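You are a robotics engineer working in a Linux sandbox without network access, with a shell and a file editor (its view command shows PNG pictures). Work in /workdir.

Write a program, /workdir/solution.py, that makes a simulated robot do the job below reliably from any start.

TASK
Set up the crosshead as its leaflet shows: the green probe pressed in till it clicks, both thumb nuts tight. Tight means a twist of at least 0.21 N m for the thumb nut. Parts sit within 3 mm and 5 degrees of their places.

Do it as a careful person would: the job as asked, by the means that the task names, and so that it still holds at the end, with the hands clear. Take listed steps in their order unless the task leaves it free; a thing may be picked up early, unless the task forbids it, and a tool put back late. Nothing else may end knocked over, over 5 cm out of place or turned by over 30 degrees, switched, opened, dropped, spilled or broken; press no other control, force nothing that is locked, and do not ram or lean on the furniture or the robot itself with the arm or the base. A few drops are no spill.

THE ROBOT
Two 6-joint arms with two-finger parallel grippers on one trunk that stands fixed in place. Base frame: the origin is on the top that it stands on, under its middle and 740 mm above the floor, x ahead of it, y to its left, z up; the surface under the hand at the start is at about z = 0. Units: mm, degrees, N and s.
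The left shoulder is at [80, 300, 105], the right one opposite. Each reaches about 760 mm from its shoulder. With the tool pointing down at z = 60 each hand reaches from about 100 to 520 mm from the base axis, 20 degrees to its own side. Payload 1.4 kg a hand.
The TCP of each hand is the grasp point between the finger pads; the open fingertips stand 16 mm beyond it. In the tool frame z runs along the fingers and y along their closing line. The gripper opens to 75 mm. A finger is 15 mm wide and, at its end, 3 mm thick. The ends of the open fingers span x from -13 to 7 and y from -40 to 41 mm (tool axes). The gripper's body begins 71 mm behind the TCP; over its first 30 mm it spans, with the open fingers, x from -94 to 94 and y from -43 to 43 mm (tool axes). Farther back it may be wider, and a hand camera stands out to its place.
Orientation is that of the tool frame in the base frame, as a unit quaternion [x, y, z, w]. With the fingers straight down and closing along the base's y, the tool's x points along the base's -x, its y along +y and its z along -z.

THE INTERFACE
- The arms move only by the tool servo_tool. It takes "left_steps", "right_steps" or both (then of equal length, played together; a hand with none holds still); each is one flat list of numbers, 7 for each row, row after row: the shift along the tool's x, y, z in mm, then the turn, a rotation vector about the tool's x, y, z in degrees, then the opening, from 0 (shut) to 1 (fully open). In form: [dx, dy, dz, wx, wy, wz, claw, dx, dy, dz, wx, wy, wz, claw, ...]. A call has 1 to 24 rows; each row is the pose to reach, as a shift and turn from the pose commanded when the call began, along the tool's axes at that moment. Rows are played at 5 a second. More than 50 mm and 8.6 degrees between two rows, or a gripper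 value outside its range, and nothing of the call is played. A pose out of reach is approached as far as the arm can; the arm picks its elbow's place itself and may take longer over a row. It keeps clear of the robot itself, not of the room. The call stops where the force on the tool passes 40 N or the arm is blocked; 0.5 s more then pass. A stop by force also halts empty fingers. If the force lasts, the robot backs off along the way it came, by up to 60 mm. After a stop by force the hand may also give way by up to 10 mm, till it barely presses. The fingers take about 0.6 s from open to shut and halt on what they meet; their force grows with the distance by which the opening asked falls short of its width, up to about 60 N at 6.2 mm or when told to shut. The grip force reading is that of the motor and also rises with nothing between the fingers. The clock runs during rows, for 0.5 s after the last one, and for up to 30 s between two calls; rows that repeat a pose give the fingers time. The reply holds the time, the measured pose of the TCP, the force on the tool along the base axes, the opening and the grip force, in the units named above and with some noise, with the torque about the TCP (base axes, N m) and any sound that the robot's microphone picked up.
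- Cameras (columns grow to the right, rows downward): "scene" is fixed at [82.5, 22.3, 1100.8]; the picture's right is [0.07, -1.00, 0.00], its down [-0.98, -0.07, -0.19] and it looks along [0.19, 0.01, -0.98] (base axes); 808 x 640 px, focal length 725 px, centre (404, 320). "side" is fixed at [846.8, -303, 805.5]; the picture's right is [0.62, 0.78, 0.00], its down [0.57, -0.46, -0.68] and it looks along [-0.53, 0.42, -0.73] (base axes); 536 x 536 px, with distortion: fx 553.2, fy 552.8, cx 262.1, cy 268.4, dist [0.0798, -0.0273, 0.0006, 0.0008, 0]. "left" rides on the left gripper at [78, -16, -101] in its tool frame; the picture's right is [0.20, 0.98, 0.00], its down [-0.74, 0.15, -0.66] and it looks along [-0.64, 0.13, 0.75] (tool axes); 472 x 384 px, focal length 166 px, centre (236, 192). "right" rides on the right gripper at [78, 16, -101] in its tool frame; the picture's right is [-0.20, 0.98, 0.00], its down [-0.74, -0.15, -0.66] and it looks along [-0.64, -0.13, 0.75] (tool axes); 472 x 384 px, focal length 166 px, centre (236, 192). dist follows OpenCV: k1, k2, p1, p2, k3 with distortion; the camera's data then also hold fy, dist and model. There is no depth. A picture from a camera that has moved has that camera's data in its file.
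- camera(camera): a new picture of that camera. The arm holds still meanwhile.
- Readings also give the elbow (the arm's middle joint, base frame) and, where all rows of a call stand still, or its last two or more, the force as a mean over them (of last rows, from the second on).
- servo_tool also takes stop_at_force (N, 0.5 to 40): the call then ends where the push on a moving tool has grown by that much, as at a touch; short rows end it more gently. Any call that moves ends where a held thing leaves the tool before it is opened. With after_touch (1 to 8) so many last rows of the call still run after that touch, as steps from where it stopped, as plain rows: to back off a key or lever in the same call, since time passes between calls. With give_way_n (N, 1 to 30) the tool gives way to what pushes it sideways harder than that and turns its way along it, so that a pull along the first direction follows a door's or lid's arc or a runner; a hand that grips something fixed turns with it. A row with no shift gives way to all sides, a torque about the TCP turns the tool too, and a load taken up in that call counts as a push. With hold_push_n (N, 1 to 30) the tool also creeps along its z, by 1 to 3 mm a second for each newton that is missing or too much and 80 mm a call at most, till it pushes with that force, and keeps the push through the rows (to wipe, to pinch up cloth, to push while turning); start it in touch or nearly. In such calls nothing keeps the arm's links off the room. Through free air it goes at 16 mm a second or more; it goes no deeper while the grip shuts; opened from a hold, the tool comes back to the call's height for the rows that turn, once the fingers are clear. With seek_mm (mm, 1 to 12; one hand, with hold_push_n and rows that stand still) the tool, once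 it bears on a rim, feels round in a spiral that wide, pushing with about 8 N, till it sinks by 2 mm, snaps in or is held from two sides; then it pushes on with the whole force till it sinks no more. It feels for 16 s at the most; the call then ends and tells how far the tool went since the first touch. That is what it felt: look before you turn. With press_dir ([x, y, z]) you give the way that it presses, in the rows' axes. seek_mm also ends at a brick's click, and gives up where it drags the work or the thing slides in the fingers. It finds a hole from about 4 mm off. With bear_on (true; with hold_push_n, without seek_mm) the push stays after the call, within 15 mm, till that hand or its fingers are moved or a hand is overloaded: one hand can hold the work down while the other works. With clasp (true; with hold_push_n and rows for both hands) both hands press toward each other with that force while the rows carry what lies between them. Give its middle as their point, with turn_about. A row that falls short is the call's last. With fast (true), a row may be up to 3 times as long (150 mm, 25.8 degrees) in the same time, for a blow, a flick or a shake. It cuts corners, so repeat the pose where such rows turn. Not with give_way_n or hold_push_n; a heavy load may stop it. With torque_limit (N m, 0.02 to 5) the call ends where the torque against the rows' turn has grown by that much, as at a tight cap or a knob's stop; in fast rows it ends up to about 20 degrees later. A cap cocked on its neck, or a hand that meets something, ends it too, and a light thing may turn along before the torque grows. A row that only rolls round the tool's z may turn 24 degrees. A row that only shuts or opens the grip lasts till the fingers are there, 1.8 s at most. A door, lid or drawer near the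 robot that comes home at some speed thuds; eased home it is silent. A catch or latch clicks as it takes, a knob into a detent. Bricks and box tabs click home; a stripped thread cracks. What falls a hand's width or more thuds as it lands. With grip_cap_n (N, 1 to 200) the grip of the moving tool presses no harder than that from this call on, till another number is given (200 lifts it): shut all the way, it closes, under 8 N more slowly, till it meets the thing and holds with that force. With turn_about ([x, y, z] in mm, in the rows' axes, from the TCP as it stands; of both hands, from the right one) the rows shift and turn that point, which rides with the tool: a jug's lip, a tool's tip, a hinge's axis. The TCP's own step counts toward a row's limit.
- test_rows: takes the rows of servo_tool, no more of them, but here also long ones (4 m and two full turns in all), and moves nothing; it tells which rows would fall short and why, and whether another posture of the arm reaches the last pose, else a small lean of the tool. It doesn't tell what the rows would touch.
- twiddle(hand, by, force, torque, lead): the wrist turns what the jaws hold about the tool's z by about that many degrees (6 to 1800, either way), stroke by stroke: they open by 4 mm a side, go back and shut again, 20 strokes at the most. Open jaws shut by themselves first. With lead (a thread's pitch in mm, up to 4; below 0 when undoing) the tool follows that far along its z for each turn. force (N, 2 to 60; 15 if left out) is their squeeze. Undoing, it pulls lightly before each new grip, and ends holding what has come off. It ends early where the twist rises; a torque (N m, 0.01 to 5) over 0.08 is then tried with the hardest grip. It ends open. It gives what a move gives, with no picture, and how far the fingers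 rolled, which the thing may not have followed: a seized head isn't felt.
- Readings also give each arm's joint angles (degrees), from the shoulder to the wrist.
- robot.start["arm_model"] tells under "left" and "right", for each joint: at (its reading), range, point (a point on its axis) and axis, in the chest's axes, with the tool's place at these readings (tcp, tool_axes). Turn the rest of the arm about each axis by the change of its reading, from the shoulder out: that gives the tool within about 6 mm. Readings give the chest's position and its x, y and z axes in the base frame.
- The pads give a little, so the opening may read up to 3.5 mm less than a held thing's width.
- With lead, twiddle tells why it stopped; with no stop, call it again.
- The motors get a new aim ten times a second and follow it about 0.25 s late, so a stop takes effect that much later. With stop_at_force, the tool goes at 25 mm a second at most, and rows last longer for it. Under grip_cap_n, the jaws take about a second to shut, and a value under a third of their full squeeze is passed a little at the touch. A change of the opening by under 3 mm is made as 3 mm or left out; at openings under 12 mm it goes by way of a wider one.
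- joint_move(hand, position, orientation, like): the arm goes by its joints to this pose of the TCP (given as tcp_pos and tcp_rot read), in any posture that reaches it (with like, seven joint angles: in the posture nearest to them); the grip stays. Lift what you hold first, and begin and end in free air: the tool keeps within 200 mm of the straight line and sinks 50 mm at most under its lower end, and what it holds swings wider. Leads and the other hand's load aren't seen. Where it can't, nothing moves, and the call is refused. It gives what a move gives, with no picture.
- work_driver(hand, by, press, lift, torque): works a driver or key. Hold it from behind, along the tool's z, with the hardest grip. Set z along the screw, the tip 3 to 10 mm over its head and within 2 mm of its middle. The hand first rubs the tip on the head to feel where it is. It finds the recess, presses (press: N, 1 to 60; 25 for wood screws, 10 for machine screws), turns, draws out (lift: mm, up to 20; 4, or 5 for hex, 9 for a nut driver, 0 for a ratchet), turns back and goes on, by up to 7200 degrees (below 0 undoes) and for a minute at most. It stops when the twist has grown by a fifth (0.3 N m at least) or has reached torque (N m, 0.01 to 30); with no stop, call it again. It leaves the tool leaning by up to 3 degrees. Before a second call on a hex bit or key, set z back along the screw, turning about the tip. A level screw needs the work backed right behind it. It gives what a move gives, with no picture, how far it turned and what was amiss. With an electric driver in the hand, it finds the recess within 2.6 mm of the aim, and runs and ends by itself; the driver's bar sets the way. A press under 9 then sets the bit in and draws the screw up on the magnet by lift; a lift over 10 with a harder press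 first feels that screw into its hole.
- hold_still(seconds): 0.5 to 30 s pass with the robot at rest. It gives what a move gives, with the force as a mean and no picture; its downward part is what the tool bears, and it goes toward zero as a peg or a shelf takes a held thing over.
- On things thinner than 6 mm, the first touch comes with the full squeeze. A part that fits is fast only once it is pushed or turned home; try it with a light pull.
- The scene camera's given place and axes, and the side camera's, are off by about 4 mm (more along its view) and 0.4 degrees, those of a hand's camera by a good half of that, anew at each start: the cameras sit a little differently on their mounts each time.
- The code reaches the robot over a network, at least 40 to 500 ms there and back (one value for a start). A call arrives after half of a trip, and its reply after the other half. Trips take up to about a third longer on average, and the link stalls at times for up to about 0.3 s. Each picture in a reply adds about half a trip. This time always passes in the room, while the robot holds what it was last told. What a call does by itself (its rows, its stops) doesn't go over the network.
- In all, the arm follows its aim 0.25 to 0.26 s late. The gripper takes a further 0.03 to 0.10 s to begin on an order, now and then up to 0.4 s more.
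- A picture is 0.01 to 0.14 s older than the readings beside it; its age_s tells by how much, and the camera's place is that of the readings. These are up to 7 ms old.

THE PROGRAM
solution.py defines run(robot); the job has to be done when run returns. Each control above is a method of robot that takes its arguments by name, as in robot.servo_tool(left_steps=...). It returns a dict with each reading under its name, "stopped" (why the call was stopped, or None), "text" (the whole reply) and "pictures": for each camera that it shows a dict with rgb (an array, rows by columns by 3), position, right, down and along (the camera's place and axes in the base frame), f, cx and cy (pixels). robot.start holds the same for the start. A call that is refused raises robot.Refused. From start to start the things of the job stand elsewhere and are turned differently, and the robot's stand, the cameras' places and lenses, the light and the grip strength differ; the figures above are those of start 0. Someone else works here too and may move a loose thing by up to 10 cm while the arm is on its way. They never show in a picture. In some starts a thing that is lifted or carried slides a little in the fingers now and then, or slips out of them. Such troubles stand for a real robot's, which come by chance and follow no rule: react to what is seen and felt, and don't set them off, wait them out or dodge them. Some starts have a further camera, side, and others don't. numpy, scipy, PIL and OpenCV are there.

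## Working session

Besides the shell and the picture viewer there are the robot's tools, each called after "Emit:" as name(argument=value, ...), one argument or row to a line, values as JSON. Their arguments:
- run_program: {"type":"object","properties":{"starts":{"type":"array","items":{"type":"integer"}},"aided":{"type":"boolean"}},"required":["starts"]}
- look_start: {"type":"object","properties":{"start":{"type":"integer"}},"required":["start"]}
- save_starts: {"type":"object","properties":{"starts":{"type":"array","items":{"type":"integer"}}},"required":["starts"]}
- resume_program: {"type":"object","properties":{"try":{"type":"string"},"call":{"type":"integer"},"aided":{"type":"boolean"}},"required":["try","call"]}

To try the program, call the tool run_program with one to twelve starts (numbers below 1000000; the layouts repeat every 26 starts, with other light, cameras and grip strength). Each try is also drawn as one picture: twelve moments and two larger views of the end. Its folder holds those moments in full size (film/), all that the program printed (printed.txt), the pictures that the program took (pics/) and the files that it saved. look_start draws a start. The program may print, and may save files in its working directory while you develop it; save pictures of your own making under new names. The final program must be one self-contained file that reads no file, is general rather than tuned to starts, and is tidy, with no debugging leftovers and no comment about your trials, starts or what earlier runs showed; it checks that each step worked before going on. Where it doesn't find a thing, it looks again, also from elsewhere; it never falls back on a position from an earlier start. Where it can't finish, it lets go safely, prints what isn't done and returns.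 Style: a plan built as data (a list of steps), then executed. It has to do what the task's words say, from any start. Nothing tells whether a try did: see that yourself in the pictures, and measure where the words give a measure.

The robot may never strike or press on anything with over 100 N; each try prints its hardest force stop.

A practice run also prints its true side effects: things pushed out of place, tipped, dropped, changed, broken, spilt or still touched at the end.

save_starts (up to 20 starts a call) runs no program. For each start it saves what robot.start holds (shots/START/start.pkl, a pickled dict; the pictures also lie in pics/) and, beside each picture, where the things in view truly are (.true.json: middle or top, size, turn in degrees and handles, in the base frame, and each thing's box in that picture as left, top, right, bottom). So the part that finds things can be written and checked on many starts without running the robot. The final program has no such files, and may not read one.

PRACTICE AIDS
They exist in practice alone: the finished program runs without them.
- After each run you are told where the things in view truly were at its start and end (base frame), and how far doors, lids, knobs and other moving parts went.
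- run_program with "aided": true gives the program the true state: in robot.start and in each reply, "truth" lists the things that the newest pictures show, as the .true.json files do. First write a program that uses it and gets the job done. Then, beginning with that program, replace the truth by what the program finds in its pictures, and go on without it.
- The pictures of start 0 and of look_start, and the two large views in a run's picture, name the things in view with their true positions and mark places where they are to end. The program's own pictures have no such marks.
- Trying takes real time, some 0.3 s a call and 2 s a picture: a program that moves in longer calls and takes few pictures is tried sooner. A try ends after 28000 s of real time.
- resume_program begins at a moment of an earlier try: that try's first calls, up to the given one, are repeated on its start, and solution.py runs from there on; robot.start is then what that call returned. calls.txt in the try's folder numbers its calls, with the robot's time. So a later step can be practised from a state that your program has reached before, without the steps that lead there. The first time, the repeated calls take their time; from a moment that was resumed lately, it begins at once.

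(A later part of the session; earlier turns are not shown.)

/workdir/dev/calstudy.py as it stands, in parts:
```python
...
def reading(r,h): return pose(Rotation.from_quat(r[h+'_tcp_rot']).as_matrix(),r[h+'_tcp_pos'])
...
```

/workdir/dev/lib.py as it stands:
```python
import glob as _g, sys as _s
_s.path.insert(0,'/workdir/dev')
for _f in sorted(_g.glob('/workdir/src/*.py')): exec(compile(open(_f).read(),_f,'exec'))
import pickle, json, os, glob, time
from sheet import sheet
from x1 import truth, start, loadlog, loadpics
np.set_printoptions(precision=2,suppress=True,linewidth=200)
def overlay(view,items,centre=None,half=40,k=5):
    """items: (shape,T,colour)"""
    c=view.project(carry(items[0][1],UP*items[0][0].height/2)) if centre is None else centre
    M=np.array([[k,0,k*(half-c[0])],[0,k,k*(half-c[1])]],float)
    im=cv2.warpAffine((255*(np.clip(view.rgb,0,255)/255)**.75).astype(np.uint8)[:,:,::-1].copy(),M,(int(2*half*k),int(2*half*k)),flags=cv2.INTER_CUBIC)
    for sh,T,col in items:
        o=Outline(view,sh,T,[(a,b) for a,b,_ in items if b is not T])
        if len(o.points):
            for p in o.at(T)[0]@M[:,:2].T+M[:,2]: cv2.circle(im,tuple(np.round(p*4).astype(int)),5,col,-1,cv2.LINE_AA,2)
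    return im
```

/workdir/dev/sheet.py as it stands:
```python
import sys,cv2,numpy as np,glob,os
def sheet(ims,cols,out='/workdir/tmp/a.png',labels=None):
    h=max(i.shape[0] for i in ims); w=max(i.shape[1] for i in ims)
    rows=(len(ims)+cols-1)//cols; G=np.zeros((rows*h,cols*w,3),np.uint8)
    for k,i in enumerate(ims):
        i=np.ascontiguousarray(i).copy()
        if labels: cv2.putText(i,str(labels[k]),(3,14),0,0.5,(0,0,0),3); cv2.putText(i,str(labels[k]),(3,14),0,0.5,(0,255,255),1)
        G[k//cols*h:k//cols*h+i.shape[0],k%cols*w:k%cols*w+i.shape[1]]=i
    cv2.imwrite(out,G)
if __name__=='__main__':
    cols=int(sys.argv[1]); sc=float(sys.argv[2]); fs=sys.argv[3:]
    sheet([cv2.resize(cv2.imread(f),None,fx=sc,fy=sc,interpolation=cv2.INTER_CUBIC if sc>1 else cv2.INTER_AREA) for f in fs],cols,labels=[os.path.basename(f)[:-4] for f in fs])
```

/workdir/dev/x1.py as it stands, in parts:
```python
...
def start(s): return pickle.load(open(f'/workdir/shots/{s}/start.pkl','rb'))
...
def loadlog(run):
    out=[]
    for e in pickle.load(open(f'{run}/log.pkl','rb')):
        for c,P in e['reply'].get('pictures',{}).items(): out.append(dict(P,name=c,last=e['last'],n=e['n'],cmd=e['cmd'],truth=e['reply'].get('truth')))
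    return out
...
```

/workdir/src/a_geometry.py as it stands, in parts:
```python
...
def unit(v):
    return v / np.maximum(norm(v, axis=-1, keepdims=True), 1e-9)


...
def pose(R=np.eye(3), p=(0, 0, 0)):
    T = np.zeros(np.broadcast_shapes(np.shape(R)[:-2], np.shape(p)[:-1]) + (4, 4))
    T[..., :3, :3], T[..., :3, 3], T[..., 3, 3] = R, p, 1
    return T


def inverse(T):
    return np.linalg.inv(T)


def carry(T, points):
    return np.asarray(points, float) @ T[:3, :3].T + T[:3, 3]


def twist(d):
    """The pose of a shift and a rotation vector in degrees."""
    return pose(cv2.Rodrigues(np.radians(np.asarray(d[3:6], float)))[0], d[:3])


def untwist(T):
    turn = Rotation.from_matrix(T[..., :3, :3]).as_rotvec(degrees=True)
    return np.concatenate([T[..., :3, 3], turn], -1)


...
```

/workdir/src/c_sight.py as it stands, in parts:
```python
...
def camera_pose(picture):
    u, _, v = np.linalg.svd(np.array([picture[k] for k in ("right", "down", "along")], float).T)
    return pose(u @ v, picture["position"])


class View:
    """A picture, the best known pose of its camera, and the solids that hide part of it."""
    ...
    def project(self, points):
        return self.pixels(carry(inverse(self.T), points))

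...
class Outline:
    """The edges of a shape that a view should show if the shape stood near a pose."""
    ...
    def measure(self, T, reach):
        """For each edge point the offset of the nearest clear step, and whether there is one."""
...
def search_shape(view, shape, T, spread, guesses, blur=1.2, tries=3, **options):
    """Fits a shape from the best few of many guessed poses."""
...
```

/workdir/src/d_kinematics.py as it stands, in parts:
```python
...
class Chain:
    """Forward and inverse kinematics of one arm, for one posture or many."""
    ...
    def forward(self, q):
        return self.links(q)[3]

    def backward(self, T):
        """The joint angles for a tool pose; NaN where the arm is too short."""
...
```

```bash
cd /workdir; ls runs/005_start0/pics | grep png | head -40; ls pics; cd dev; python sheet.py 3 1 $(ls ../runs/005_start0/pics/*left.png | sed -n '2,10p')
```

```text
000_left.png
000_right.png
000_scene.png
000_side.png
004_left.png
007_left.png
009_left.png
011_left.png
014_left.png
016_left.png
019_left.png
021_left.png
025_left.png
028_left.png
030_left.png
033_left.png
035_left.png
037_left.png
040_left.png
042_left.png
045_left.png
047_left.png
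049_left.png
052_left.png
053_scene.png
```

View /workdir/tmp/a.png

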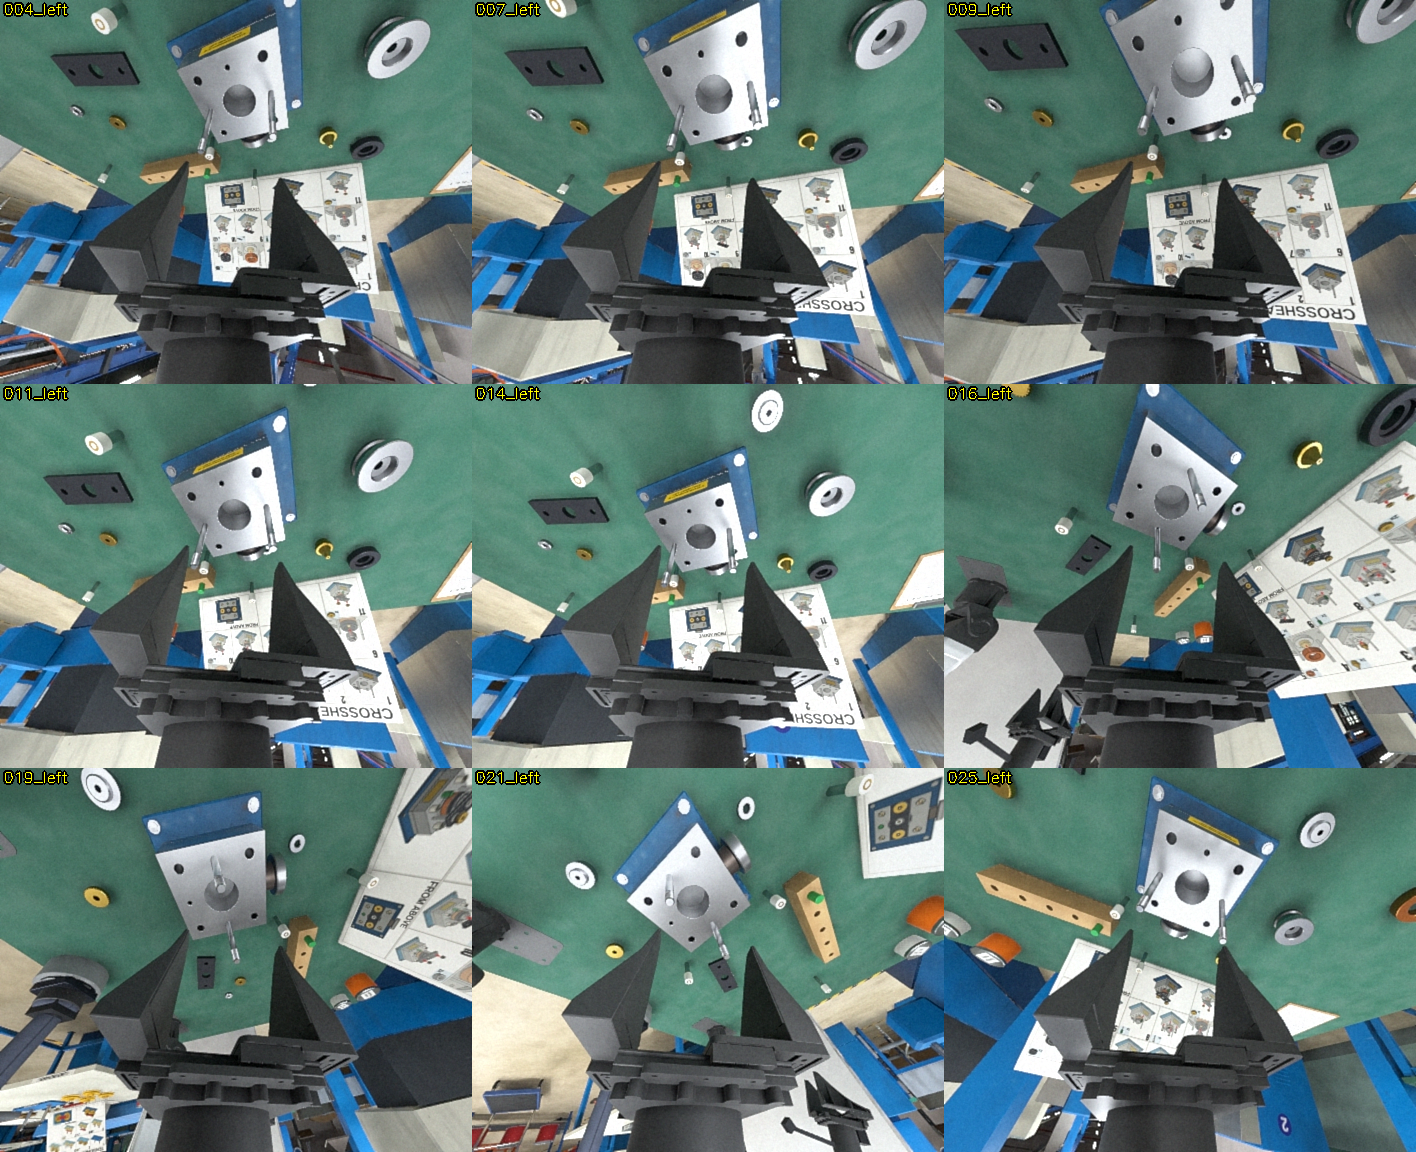

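```bash
cd /workdir/dev; cat > t1.py <<'E'
from lib import *
from calstudy import reading
ims=[]
for s,h in [(0,'left'),(3,'left'),(0,'right'),(5,'right')]:
    S=start(s); P=S['pictures'][h]; M=inverse(reading(S,h))@camera_pose(P); v=View(P,M)
    k=4; x0,y0=140,140
    im=cv2.resize((255*(P['rgb']/255)**.6).astype(np.uint8)[y0:y0+110,x0:x0+190,::-1],None,fx=k,fy=k,interpolation=cv2.INTER_CUBIC)
    w=S[h+'_width']/2
    for sg in (1,-1):
        for p in [(7,w,16),(-7,w,16),(7,w+3,16),(8.1,w,0),(8.1,w+9,0),(-20,w,0),(9.5,w,-20),(9.5,w+15,-20),(-38,w,-20)]:
            uv=(v.project(np.array(p)*(1,sg,1))-(x0,y0)+.5)*k-.5; cv2.circle(im,tuple(np.round(uv).astype(int)),2,(0,0,255),-1)
    ims.append(im); print(M[:3,3],w)
sheet(ims,2)
L=pickle.load(open('../runs/009_start16/log.pkl','rb')); print({k:v for k,v in L[5]['reply'].items() if k not in('pictures','truth')})
E
python t1.py
```

```text
[  77.92  -16.41 -100.77] 37.5
[  78.02  -16.31 -100.52] 37.45
[ 79.31  15.4  -99.97] 37.5
[  78.99   17.09 -100.23] 37.45
{'stopped': None, 'clock': 13.7, 'left_tcp_pos': [398.4, 295.9, 112.4], 'left_tcp_rot': [0.0, 1.0, -0.004, -0.008], 'left_contact_force': [-0.2, -0.8, -0.1], 'left_wrist_torque': [0.0, 0.02, 0.04], 'left_width': 75.0, 'left_finger_force': 0.1, 'left_joint angles': [0.4, 25.5, 0.0, 76.3, 79.0, 89.5, 0.4], 'left_elbow': [193.8, 299.0, 342.9], 'right_tcp_pos': [331.0, -399.1, 99.1], 'right_tcp_rot': [0.173, 0.981, -0.015, 0.082], 'right_contact_force': [0.0, 0.5, -1.0], 'right_wrist_torque': [0.03, 0.0, -0.01], 'right_width': 75.0, 'right_finger_force': 0.1, 'right_joint angles': [-20.0, 4.6, 0.0, 104.9, 61.0, 90.1, 0.0], 'right_elbow': [98.1, -314.0, 367.9], "right joints allow a turn about the tool's z of": [120.0, -120.0], 'chest position': [-0.1, -0.2, 104.9],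 'chest axes': [[1.0, 0.0, 0.0], [0.0, 1.0, 0.0], [0.0, 0.0, 1.0]]}
```

View /workdir/tmp/a.png

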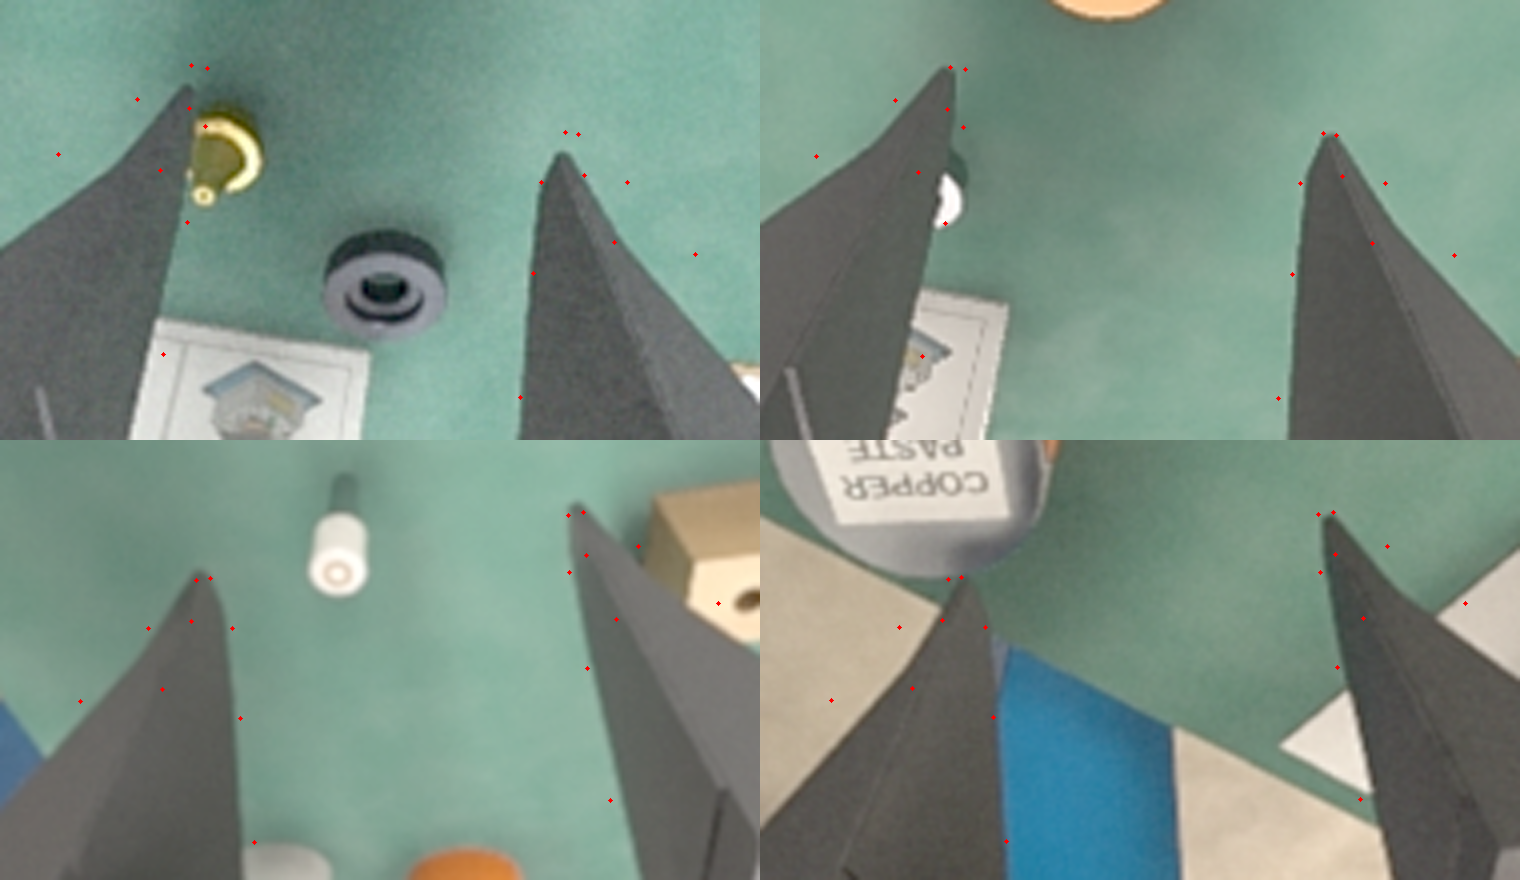

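```bash
cd /workdir/dev; cat > t2.py <<'E'
from lib import *
from calstudy import reading
# params: tip x,thick ; kink1 (x,t,z) ; low (x,t) ; back tip x, back at -20
p0=np.array([7,2.5, 7,5.5,-2, 7,12, -7,-20,-38.,7,17])
def lines(p,w):
    out=[]
    for s in (1,-1):
        A=lambda x,t,z:np.array([x,s*(w+t),z])
        out+=[(A(p[0],p[1],16),A(p[2],p[3],p[4]),s,8),(A(p[2],p[3],p[4]),A(p[5],p[6],-20),s,9),(A(p[7],0,16),A(p[8],0,0),-s,8),(A(p[8],0,0),A(p[9],0,-20),-s,9),(A(p[0],0,16),A(p[0],p[1],16),s,2),(A(7,0,16),A(p[7],0,16),s,3)]
    return out
def pts(p,w):
    P=[];T=[]
    for a,b,s,n in lines(p,w):
        u=(np.arange(n)+.5)/n; P.append(a+u[:,None]*(b-a)); T.append(np.tile(unit(b-a),(n,1)))
    return np.vstack(P),np.vstack(T)
class J:
    radius=70;height=-60
    def __init__(s,p,w): s.P,s.T=pts(p,w)
    def edges(s,eye): return s.P,s.T,np.zeros(len(s.P))
    def distance(s,x): return np.full(x.shape[:-1],100.)
data=[];Ms={'left':[],'right':[]}
for s in range(26):
    S=start(s)
    for h in ('left','right'):
        P=S['pictures'][h]; M=inverse(reading(S,h))@camera_pose(P); Ms[h].append(untwist(M)); data.append((s,h,P,S[h+'_width']/2))
for h in Ms: print(h,np.mean(Ms[h],0),np.std(Ms[h],0))
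print('f',[round(d[2]['f']) for d in data])
MM={h:twist(np.mean(Ms[h],0)) for h in Ms}
p=p0.copy()
for it in range(3):
    obs=[]
    for s,h,P,w in data:
        v=View(P,MM[h]); sh=J(p,w); g=np.arange(-6,6.1,1); G=np.array([pose(p=(x,y,z)) for x in g for y in g for z in (-4,0,4)])
        f=search_shape(v,sh,np.eye(4),np.array([3,3,3,.25,.25,.25]),G,pivot=pose(p=MM[h][:3,3]))
        o=Outline(v,sh,f.T); tg,n,wt=o.measure(f.T,2); obs.append((v,w,tg,n,wt,f.shift,pose(p=MM[h][:3,3]),f.agreement))
    def res(x,per=False):
        r=[]
        for i,(v,w,tg,n,wt,_,pv,_) in enumerate(obs):
            d=x[12+6*i:18+6*i]; X=carry(pv@twist(d)@inverse(pv),pts(x[:12],w)[0]); r.append(((v.project(X)-tg)*n).sum(1)*wt/.3)
        if per: return np.array(r)*.3
        return np.r_[np.concatenate(r),(x[12:].reshape(-1,6)/[2.5,2.5,2.5,.25,.25,.25]).ravel(),(x[:12]-p0)/3,(x[12:].reshape(-1,6).mean(0))*30]
    x=least_squares(res,np.r_[p,np.concatenate([o[5] for o in obs])],loss='soft_l1',max_nfev=6).x; p=x[:12]
    print(p,'agree',np.mean([o[-1] for o in obs]),np.min([o[-1] for o in obs]),'res',np.median(np.abs(res(x,True)),0).round(1)); print(x[12:].reshape(-1,6).std(0))
D=x[12:].reshape(-1,6); print(D[0::2].mean(0),D[1::2].mean(0)); print(D[:6])
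ims=[]
for i in (0,1,6,11):
    v,w,*_,pv,_=obs[i]; ims.append(overlay(v,[(J(p,w),pv@twist(D[i])@inverse(pv),(0,0,255))],centre=(236,200),half=85,k=4)[:520])
sheet(ims,2)
E
OMP_NUM_THREADS=1 python t2.py
```

```text
left [  78.25  -16.26 -100.53  -34.39  -27.97   74.7 ] [0.26 0.22 0.22 0.07 0.08 0.06]
right [  77.85   16.3  -100.06  -29.5   -36.27   96.81] [0.91 0.93 0.16 0.09 0.09 0.07]
f [166, 166, 166, 166, 166, 166, 166, 166, 166, 166, 166, 166, 166, 166, 166, 166, 166, 166, 166, 166, 166, 166, 166, 166, 166, 166, 166, 166, 166, 166, 166, 166, 166, 166, 166, 166, 166, 166, 166, 166, 166, 166, 166, 166, 166, 166, 166, 166, 166, 166, 166, 166]
[  7.37   2.18   6.43   6.06  -2.57   6.52  11.26  -6.91 -19.13 -35.32   7.    17.  ] agree 0.7076302193584552 0.5502464870825194 res [0.2 0.1 0.1 0.1 0.1 0.1 0.2 0.1 0.3 0.1 0.3 0.4 0.4 0.2 0.1 0.3 0.5 0.2 0.1 0.2 0.1 0.2 0.2 0.2 0.2 0.1 0.2 0.2 0.3 0.3 0.5 0.7 0.8 0.9 0.2 0.1 0.7 0.7 0.3 0.2 0.1 0.1 0.1 0.1 0.1 0.1 0.2 0.2 0.1
 0.4 0.5 0.4 0.2 0.1 0.3 0.5 0.2 0.1 0.1 0.2 0.2 0.2 0.2 0.2 0.2 0.1 0.2 0.3 0.4 0.5 0.6 0.7 0.8 0.2 0.1 0.7 0.8 0.4]
[2.1  1.37 1.69 0.07 0.11 0.09]
[  5.79   2.59   6.96   6.32 -10.3    7.58   9.3   -5.88 -19.07 -31.94   7.    17.  ] agree 0.8951687540603265 0.7041481302660672 res [0.1 0.1 0.1 0.1 0.1 0.  0.1 0.1 0.5 0.2 0.2 0.3 0.2 0.2 0.1 0.1 0.2 0.1 0.1 0.1 0.1 0.1 0.1 0.2 0.1 0.1 0.1 0.1 0.1 0.1 0.2 0.2 0.2 0.3 0.2 0.2 0.1 0.1 0.2 0.1 0.1 0.1 0.1 0.1 0.1 0.1 0.1 0.5 0.2
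 0.2 0.3 0.3 0.2 0.1 0.1 0.3 0.1 0.1 0.1 0.1 0.2 0.1 0.1 0.1 0.1 0.1 0.1 0.1 0.2 0.2 0.2 0.3 0.3 0.2 0.2 0.2 0.2 0.1]
[2.15 1.4  2.33 0.35 0.09 0.13]
[  5.97   2.7    7.8    6.39 -12.52   8.21   8.86  -4.97 -18.65 -31.65   7.    17.  ] agree 0.9719157327494339 0.8454023487427603 res [0.1 0.1 0.1 0.1 0.1 0.1 0.1 0.1 0.1 0.1 0.1 0.1 0.1 0.1 0.  0.1 0.1 0.1 0.1 0.1 0.1 0.1 0.1 0.2 0.1 0.1 0.1 0.1 0.1 0.1 0.1 0.2 0.2 0.3 0.2 0.2 0.1 0.1 0.1 0.1 0.1 0.1 0.1 0.1 0.1 0.1 0.1 0.1 0.1
 0.1 0.1 0.1 0.1 0.1 0.1 0.1 0.1 0.1 0.1 0.1 0.1 0.1 0.1 0.1 0.1 0.1 0.1 0.1 0.1 0.1 0.1 0.1 0.3 0.1 0.2 0.1 0.1 0.1]
[2.16 1.55 2.34 0.44 0.11 0.1 ]
[ 0.08 -0.76 -0.68 -0.35 -0.    0.01] [-0.57  0.79 -0.36  0.44 -0.04  0.  ]
[[-1.57 -1.78 -2.63 -0.42 -0.    0.12]
 [ 2.11  2.38  0.36  0.62 -0.15  0.05]
 [ 1.54 -1.01 -1.72 -0.09  0.14  0.  ]
 [-2.71  4.36  1.81  0.54 -0.13 -0.09]
 [-0.87 -1.35  1.57 -0.23 -0.03 -0.16]
 [ 2.58  1.66 -2.34  1.    0.2  -0.16]]
```

View /workdir/tmp/a.png

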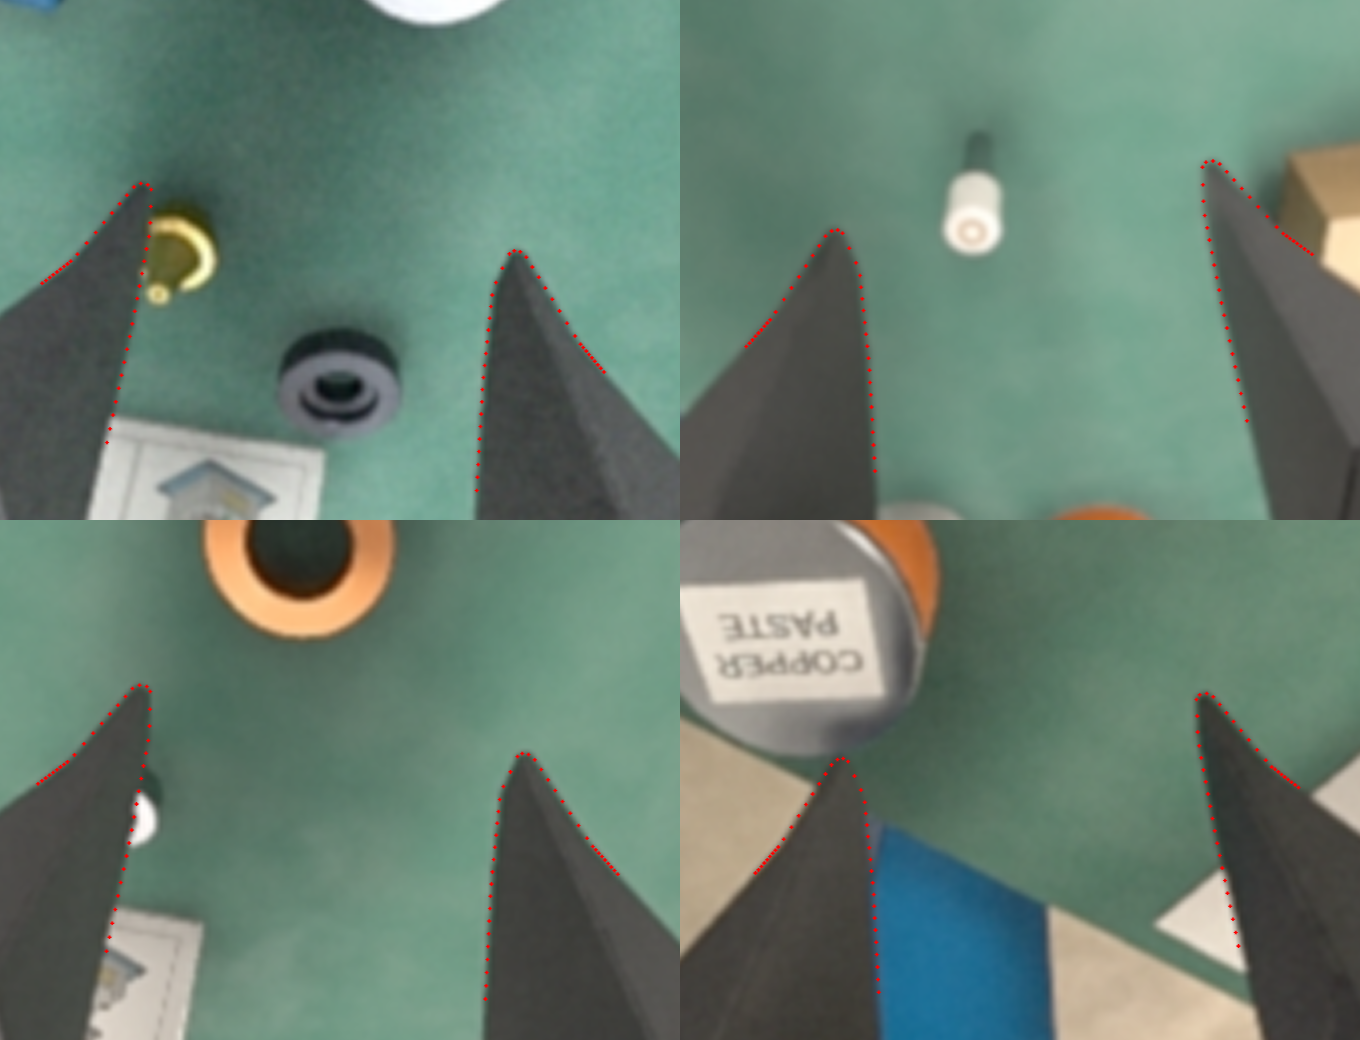

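```bash
cd /workdir/dev; cat > t2.py <<'E'
from lib import *
from calstudy import reading
p0=np.array([6,2.7, 7.8,6.3, -5,-18.6,-26.5,0.])
def lines(p,w):
    out=[]
    for s in (1,-1):
        A=lambda x,t,z:np.array([x,s*(w+t+p[7]),z])
        out+=[(A(p[0],p[1],16),A(p[2],p[3],-12),s,12),(A(p[4],0,16),A(p[5],0,0),-s,8),(A(p[5],0,0),A(p[6],0,-12),-s,5),(A(p[0],0,16),A(p[0],p[1],16),s,2),(A(p[0],0,16),A(p[4],0,16),s,4)]
    return out
def pts(p,w):
    P=[];T=[]
    for a,b,s,n in lines(p,w):
        u=(np.arange(n)+.5)/n; P.append(a+u[:,None]*(b-a)); T.append(np.tile(unit(b-a),(n,1)))
    return np.vstack(P),np.vstack(T)
class J:
    radius=70;height=-60
    def __init__(s,p,w): s.P,s.T=pts(p,w)
    def edges(s,eye): return s.P,s.T,np.zeros(len(s.P))
    def distance(s,x): return np.full(x.shape[:-1],100.)
data=[];Ms={'left':[],'right':[]}
for s in range(26):
    S=start(s)
    for h in ('left','right'):
        P=S['pictures'][h]; M=inverse(reading(S,h))@camera_pose(P); Ms[h].append(untwist(M)); data.append((s,h,P,S[h+'_width']/2))
MM={h:twist(np.mean(Ms[h],0)) for h in Ms}
p=p0.copy(); g=np.arange(-6,6.1,1); G=np.array([pose(p=(x,y,z)) for x in g for y in g for z in (-4,0,4)])
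for it in range(3):
    obs=[]
    for s,h,P,w in data:
        v=View(P,MM[h]); sh=J(p,w)
        f=search_shape(v,sh,np.eye(4),np.array([3,3,3,0,0,0]),G)
        o=Outline(v,sh,f.T); tg,n,wt=o.measure(f.T,2); obs.append((v,w,tg,n,wt,f.shift[:3],f.agreement))
    def res(x,per=False):
        r=[((v.project(pts(x[:8],w)[0]+x[8+3*i:11+3*i])-tg)*n).sum(1)*wt/.3 for i,(v,w,tg,n,wt,*_) in enumerate(obs)]
        if per: return np.array(r)*.3
        return np.r_[np.concatenate(r),x[8:]/2.5,(x[:8]-p0)/([3]*7+[.01]),(x[8:].reshape(-1,3).mean(0))*30]
    x=least_squares(res,np.r_[p,np.concatenate([o[5] for o in obs])],loss='soft_l1',max_nfev=15).x; p=x[:8]
    print(p,'agree',np.mean([o[-1] for o in obs]),np.min([o[-1] for o in obs]),'res',np.median(np.abs(res(x,True))))
D=x[8:].reshape(-1,3); print(D.std(0),D[0::2].mean(0),D[1::2].mean(0))
for run,s in (('008_start16',16),('008_start22',22)):
    L=loadlog('../runs/'+run)
    for h in ('left','right'):
        R=[]
        for P in L:
            if P['name']==h:
                v=View(P,MM[h]); f=search_shape(v,J(p,P['last'][h+'_width']/2),np.eye(4),np.array([3,3,3,0,0,0]),G)
                if f.agreement>.8: R.append(np.r_[f.shift[:3],(inverse(reading(P['last'],h))@camera_pose(P))[:3,3]])
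        R=np.array(R); print(run,h,len(R),R.mean(0),R.std(0),np.corrcoef(R.T)[[0,1],[3,4]])
E
OMP_NUM_THREADS=1 python t2.py; OMP_NUM_THREADS=1 python cal4.py 16 joint+mount+base;  OMP_NUM_THREADS=1 python cal4.py 22 joint+mount+base
```

```text
[  5.61   2.7    6.19   7.31  -5.24 -19.2  -26.94   0.06] agree 0.9683725395601898 0.7218407059262699 res 0.10109472410344138
[  5.61   2.7    6.09   7.4   -5.22 -19.21 -26.93   0.06] agree 0.970003731889549 0.7353773000665804 res 0.09657732289320359
[  5.6    2.69   6.1    7.39  -5.22 -19.21 -26.94   0.06] agree 0.9696097051762754 0.7349180543236626 res 0.0953180775370028
[2.23 1.44 2.31] [ 0.35 -0.02 -0.68] [-0.35 -0.12 -0.41]
008_start16 left 45 [   0.88    0.03   -2.8    78.22  -16.3  -100.64] [0.05 0.02 0.12 0.19 0.23 0.14] [ 0.16 -0.12]
008_start16 right 45 [   0.09    1.04   -0.27   78.29   16.91 -100.19] [0.05 0.03 0.12 0.63 0.37 0.27] [0.41 0.07]
008_start22 left 45 [  -0.96    0.36    1.49   78.13  -16.04 -100.65] [0.04 0.02 0.08 0.19 0.22 0.17] [-0.25  0.15]
008_start22 right 45 [ -2.44   0.87   0.01  77.79  15.34 -99.84] [0.06 0.03 0.15 0.9  0.65 0.36] [-0.44  0.02]
16 left joint+mount+base block 0.47 parts 0.54 -0.36 1.0 -0.45 1.9 -1.8 0.30 | -0.22 -0.75 0.55 -0.11 -0.01 0.00 | 5.6 3.2 -4.5 -0.20 -1.1 0.03 | -3.0 2.0 1.9 -0.01
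16 right joint+mount+base block 0.51 parts 0.59 -0.07 -0.27 -0.41 1.7 0.10 -4.2 | -1.2 -0.64 0.12 0.01 -0.11 -0.03 | 5.3 3.0 -0.54 -0.34 0.14 -0.01 | -2.4 2.7 1.5 -0.05
22 left joint+mount+base block 0.39 parts 0.59 -0.46 0.55 -0.00 1.0 -1.5 -1.4 | 0.39 0.08 -3.3 -0.04 -0.02 -0.03 | 3.4 -0.64 0.44 0.30 -0.44 0.04 | -2.8 1.7 1.8 0.07
22 right joint+mount+base block 0.43 parts 0.60 -0.26 0.91 0.40 -0.54 -1.1 -0.00 | -1.4 -0.77 -2.0 0.07 -0.02 0.00 | -2.4 -0.18 0.14 -0.10 -1.3 -0.03 | -1.7 3.1 0.57 0.00
```

```bash
cd /workdir/dev; cat > t3.py <<'E'
from lib import *
from calstudy import reading
for run,s in (('005_start0',0),('008_start16',16),('008_start22',22)):
    log=pickle.load(open(f'../runs/{run}/log.pkl','rb')); S=start(s)
    for h in ('left','right'):
        ch=Chain(S,h); prev=None; R=[]; D=[]
        for e in log:
            if e['name']=='camera' or h+'_tcp_pos' not in e['reply']: continue
            if not(h+'_steps' in e['args'] or e['args'].get('hand')==h): continue
            q=np.array(e['reply'][h+'_joint angles'])[MOVING_JOINTS]; T=reading(e['reply'],h); c=ch.backward(e['cmd'][h]); qb=ch.backward(T)
            D.append(np.r_[qb-q,T[:3,3]-ch.forward(q)[:3,3]])
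            if prev is not None: R.append(np.r_[c-prev,c-qb])
            prev=c
        if len(R)<5: continue
        R=np.array(R); D=np.array(D); print(run,h,'ik-joint',D.mean(0),D.std(0))
        up=[R[R[:,j]>1,6+j] for j in range(6)]; dn=[R[R[:,j]<-1,6+j] for j in range(6)]
        print('   +',np.array([np.median(a) for a in up]),np.array([np.std(a) for a in up]),' -',np.array([np.median(a) for a in dn]),np.array([np.std(a) for a in dn]))
E
OMP_NUM_THREADS=1 python t3.py 2>&1 | grep -v Warn
```

```text
005_start0 left ik-joint [ 0.01  0.01  0.02 -0.02  0.01  0.01  0.03 -0.01 -0.11] [0.05 0.05 0.07 0.06 0.08 0.07 0.21 0.15 0.21]
   + [ 0.09  0.29  0.21  0.26 -0.14  0.15] [0.1  0.12 0.13 0.13 0.02 0.07]  - [-0.19 -0.35 -0.39 -0.13 -0.15 -0.28] [0.13 0.12 0.17 0.12 0.   0.07]
008_start16 left ik-joint [ 0.    0.02 -0.06  0.04 -0.   -0.    0.02 -0.02  0.17] [0.06 0.07 0.09 0.07 0.07 0.06 0.19 0.2  0.25]
   + [0.19 0.2  0.18 0.27 0.35 0.23] [0.2  0.2  0.2  0.19 0.17 0.17]  - [-0.23 -0.24 -0.16 -0.26 -0.29 -0.31] [0.22 0.2  0.35 0.16 0.17 0.2 ]
008_start16 right ik-joint [ 0.    0.02 -0.05  0.03  0.    0.    0.01  0.    0.12] [0.05 0.06 0.07 0.07 0.07 0.06 0.2  0.2  0.24]
   + [0.16 0.2  0.19 0.27 0.25 0.27] [0.17 0.23 0.28 0.22 0.18 0.18]  - [-0.07 -0.23 -0.2  -0.33 -0.26 -0.16] [0.18 0.19 0.32 0.19 0.18 0.15]
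008_start22 left ik-joint [-0.01 -0.    0.04 -0.03 -0.    0.    0.05  0.   -0.15] [0.05 0.06 0.09 0.07 0.06 0.07 0.19 0.2  0.24]
   + [0.18 0.14 0.32 0.17 0.25 0.16] [0.25 0.21 0.29 0.2  0.21 0.2 ]  - [-0.14 -0.3  -0.14 -0.24 -0.24 -0.28] [0.17 0.22 0.3  0.22 0.13 0.16]
008_start22 right ik-joint [ 0.01  0.    0.04 -0.04  0.01  0.    0.01  0.01 -0.14] [0.05 0.05 0.07 0.07 0.07 0.06 0.2  0.19 0.24]
   + [0.15 0.22 0.18 0.24 0.21 0.19] [0.21 0.2  0.23 0.19 0.18 0.18]  - [-0.13 -0.22 -0.2  -0.33 -0.31 -0.12] [0.24 0.19 0.3  0.18 0.21 0.19]
```

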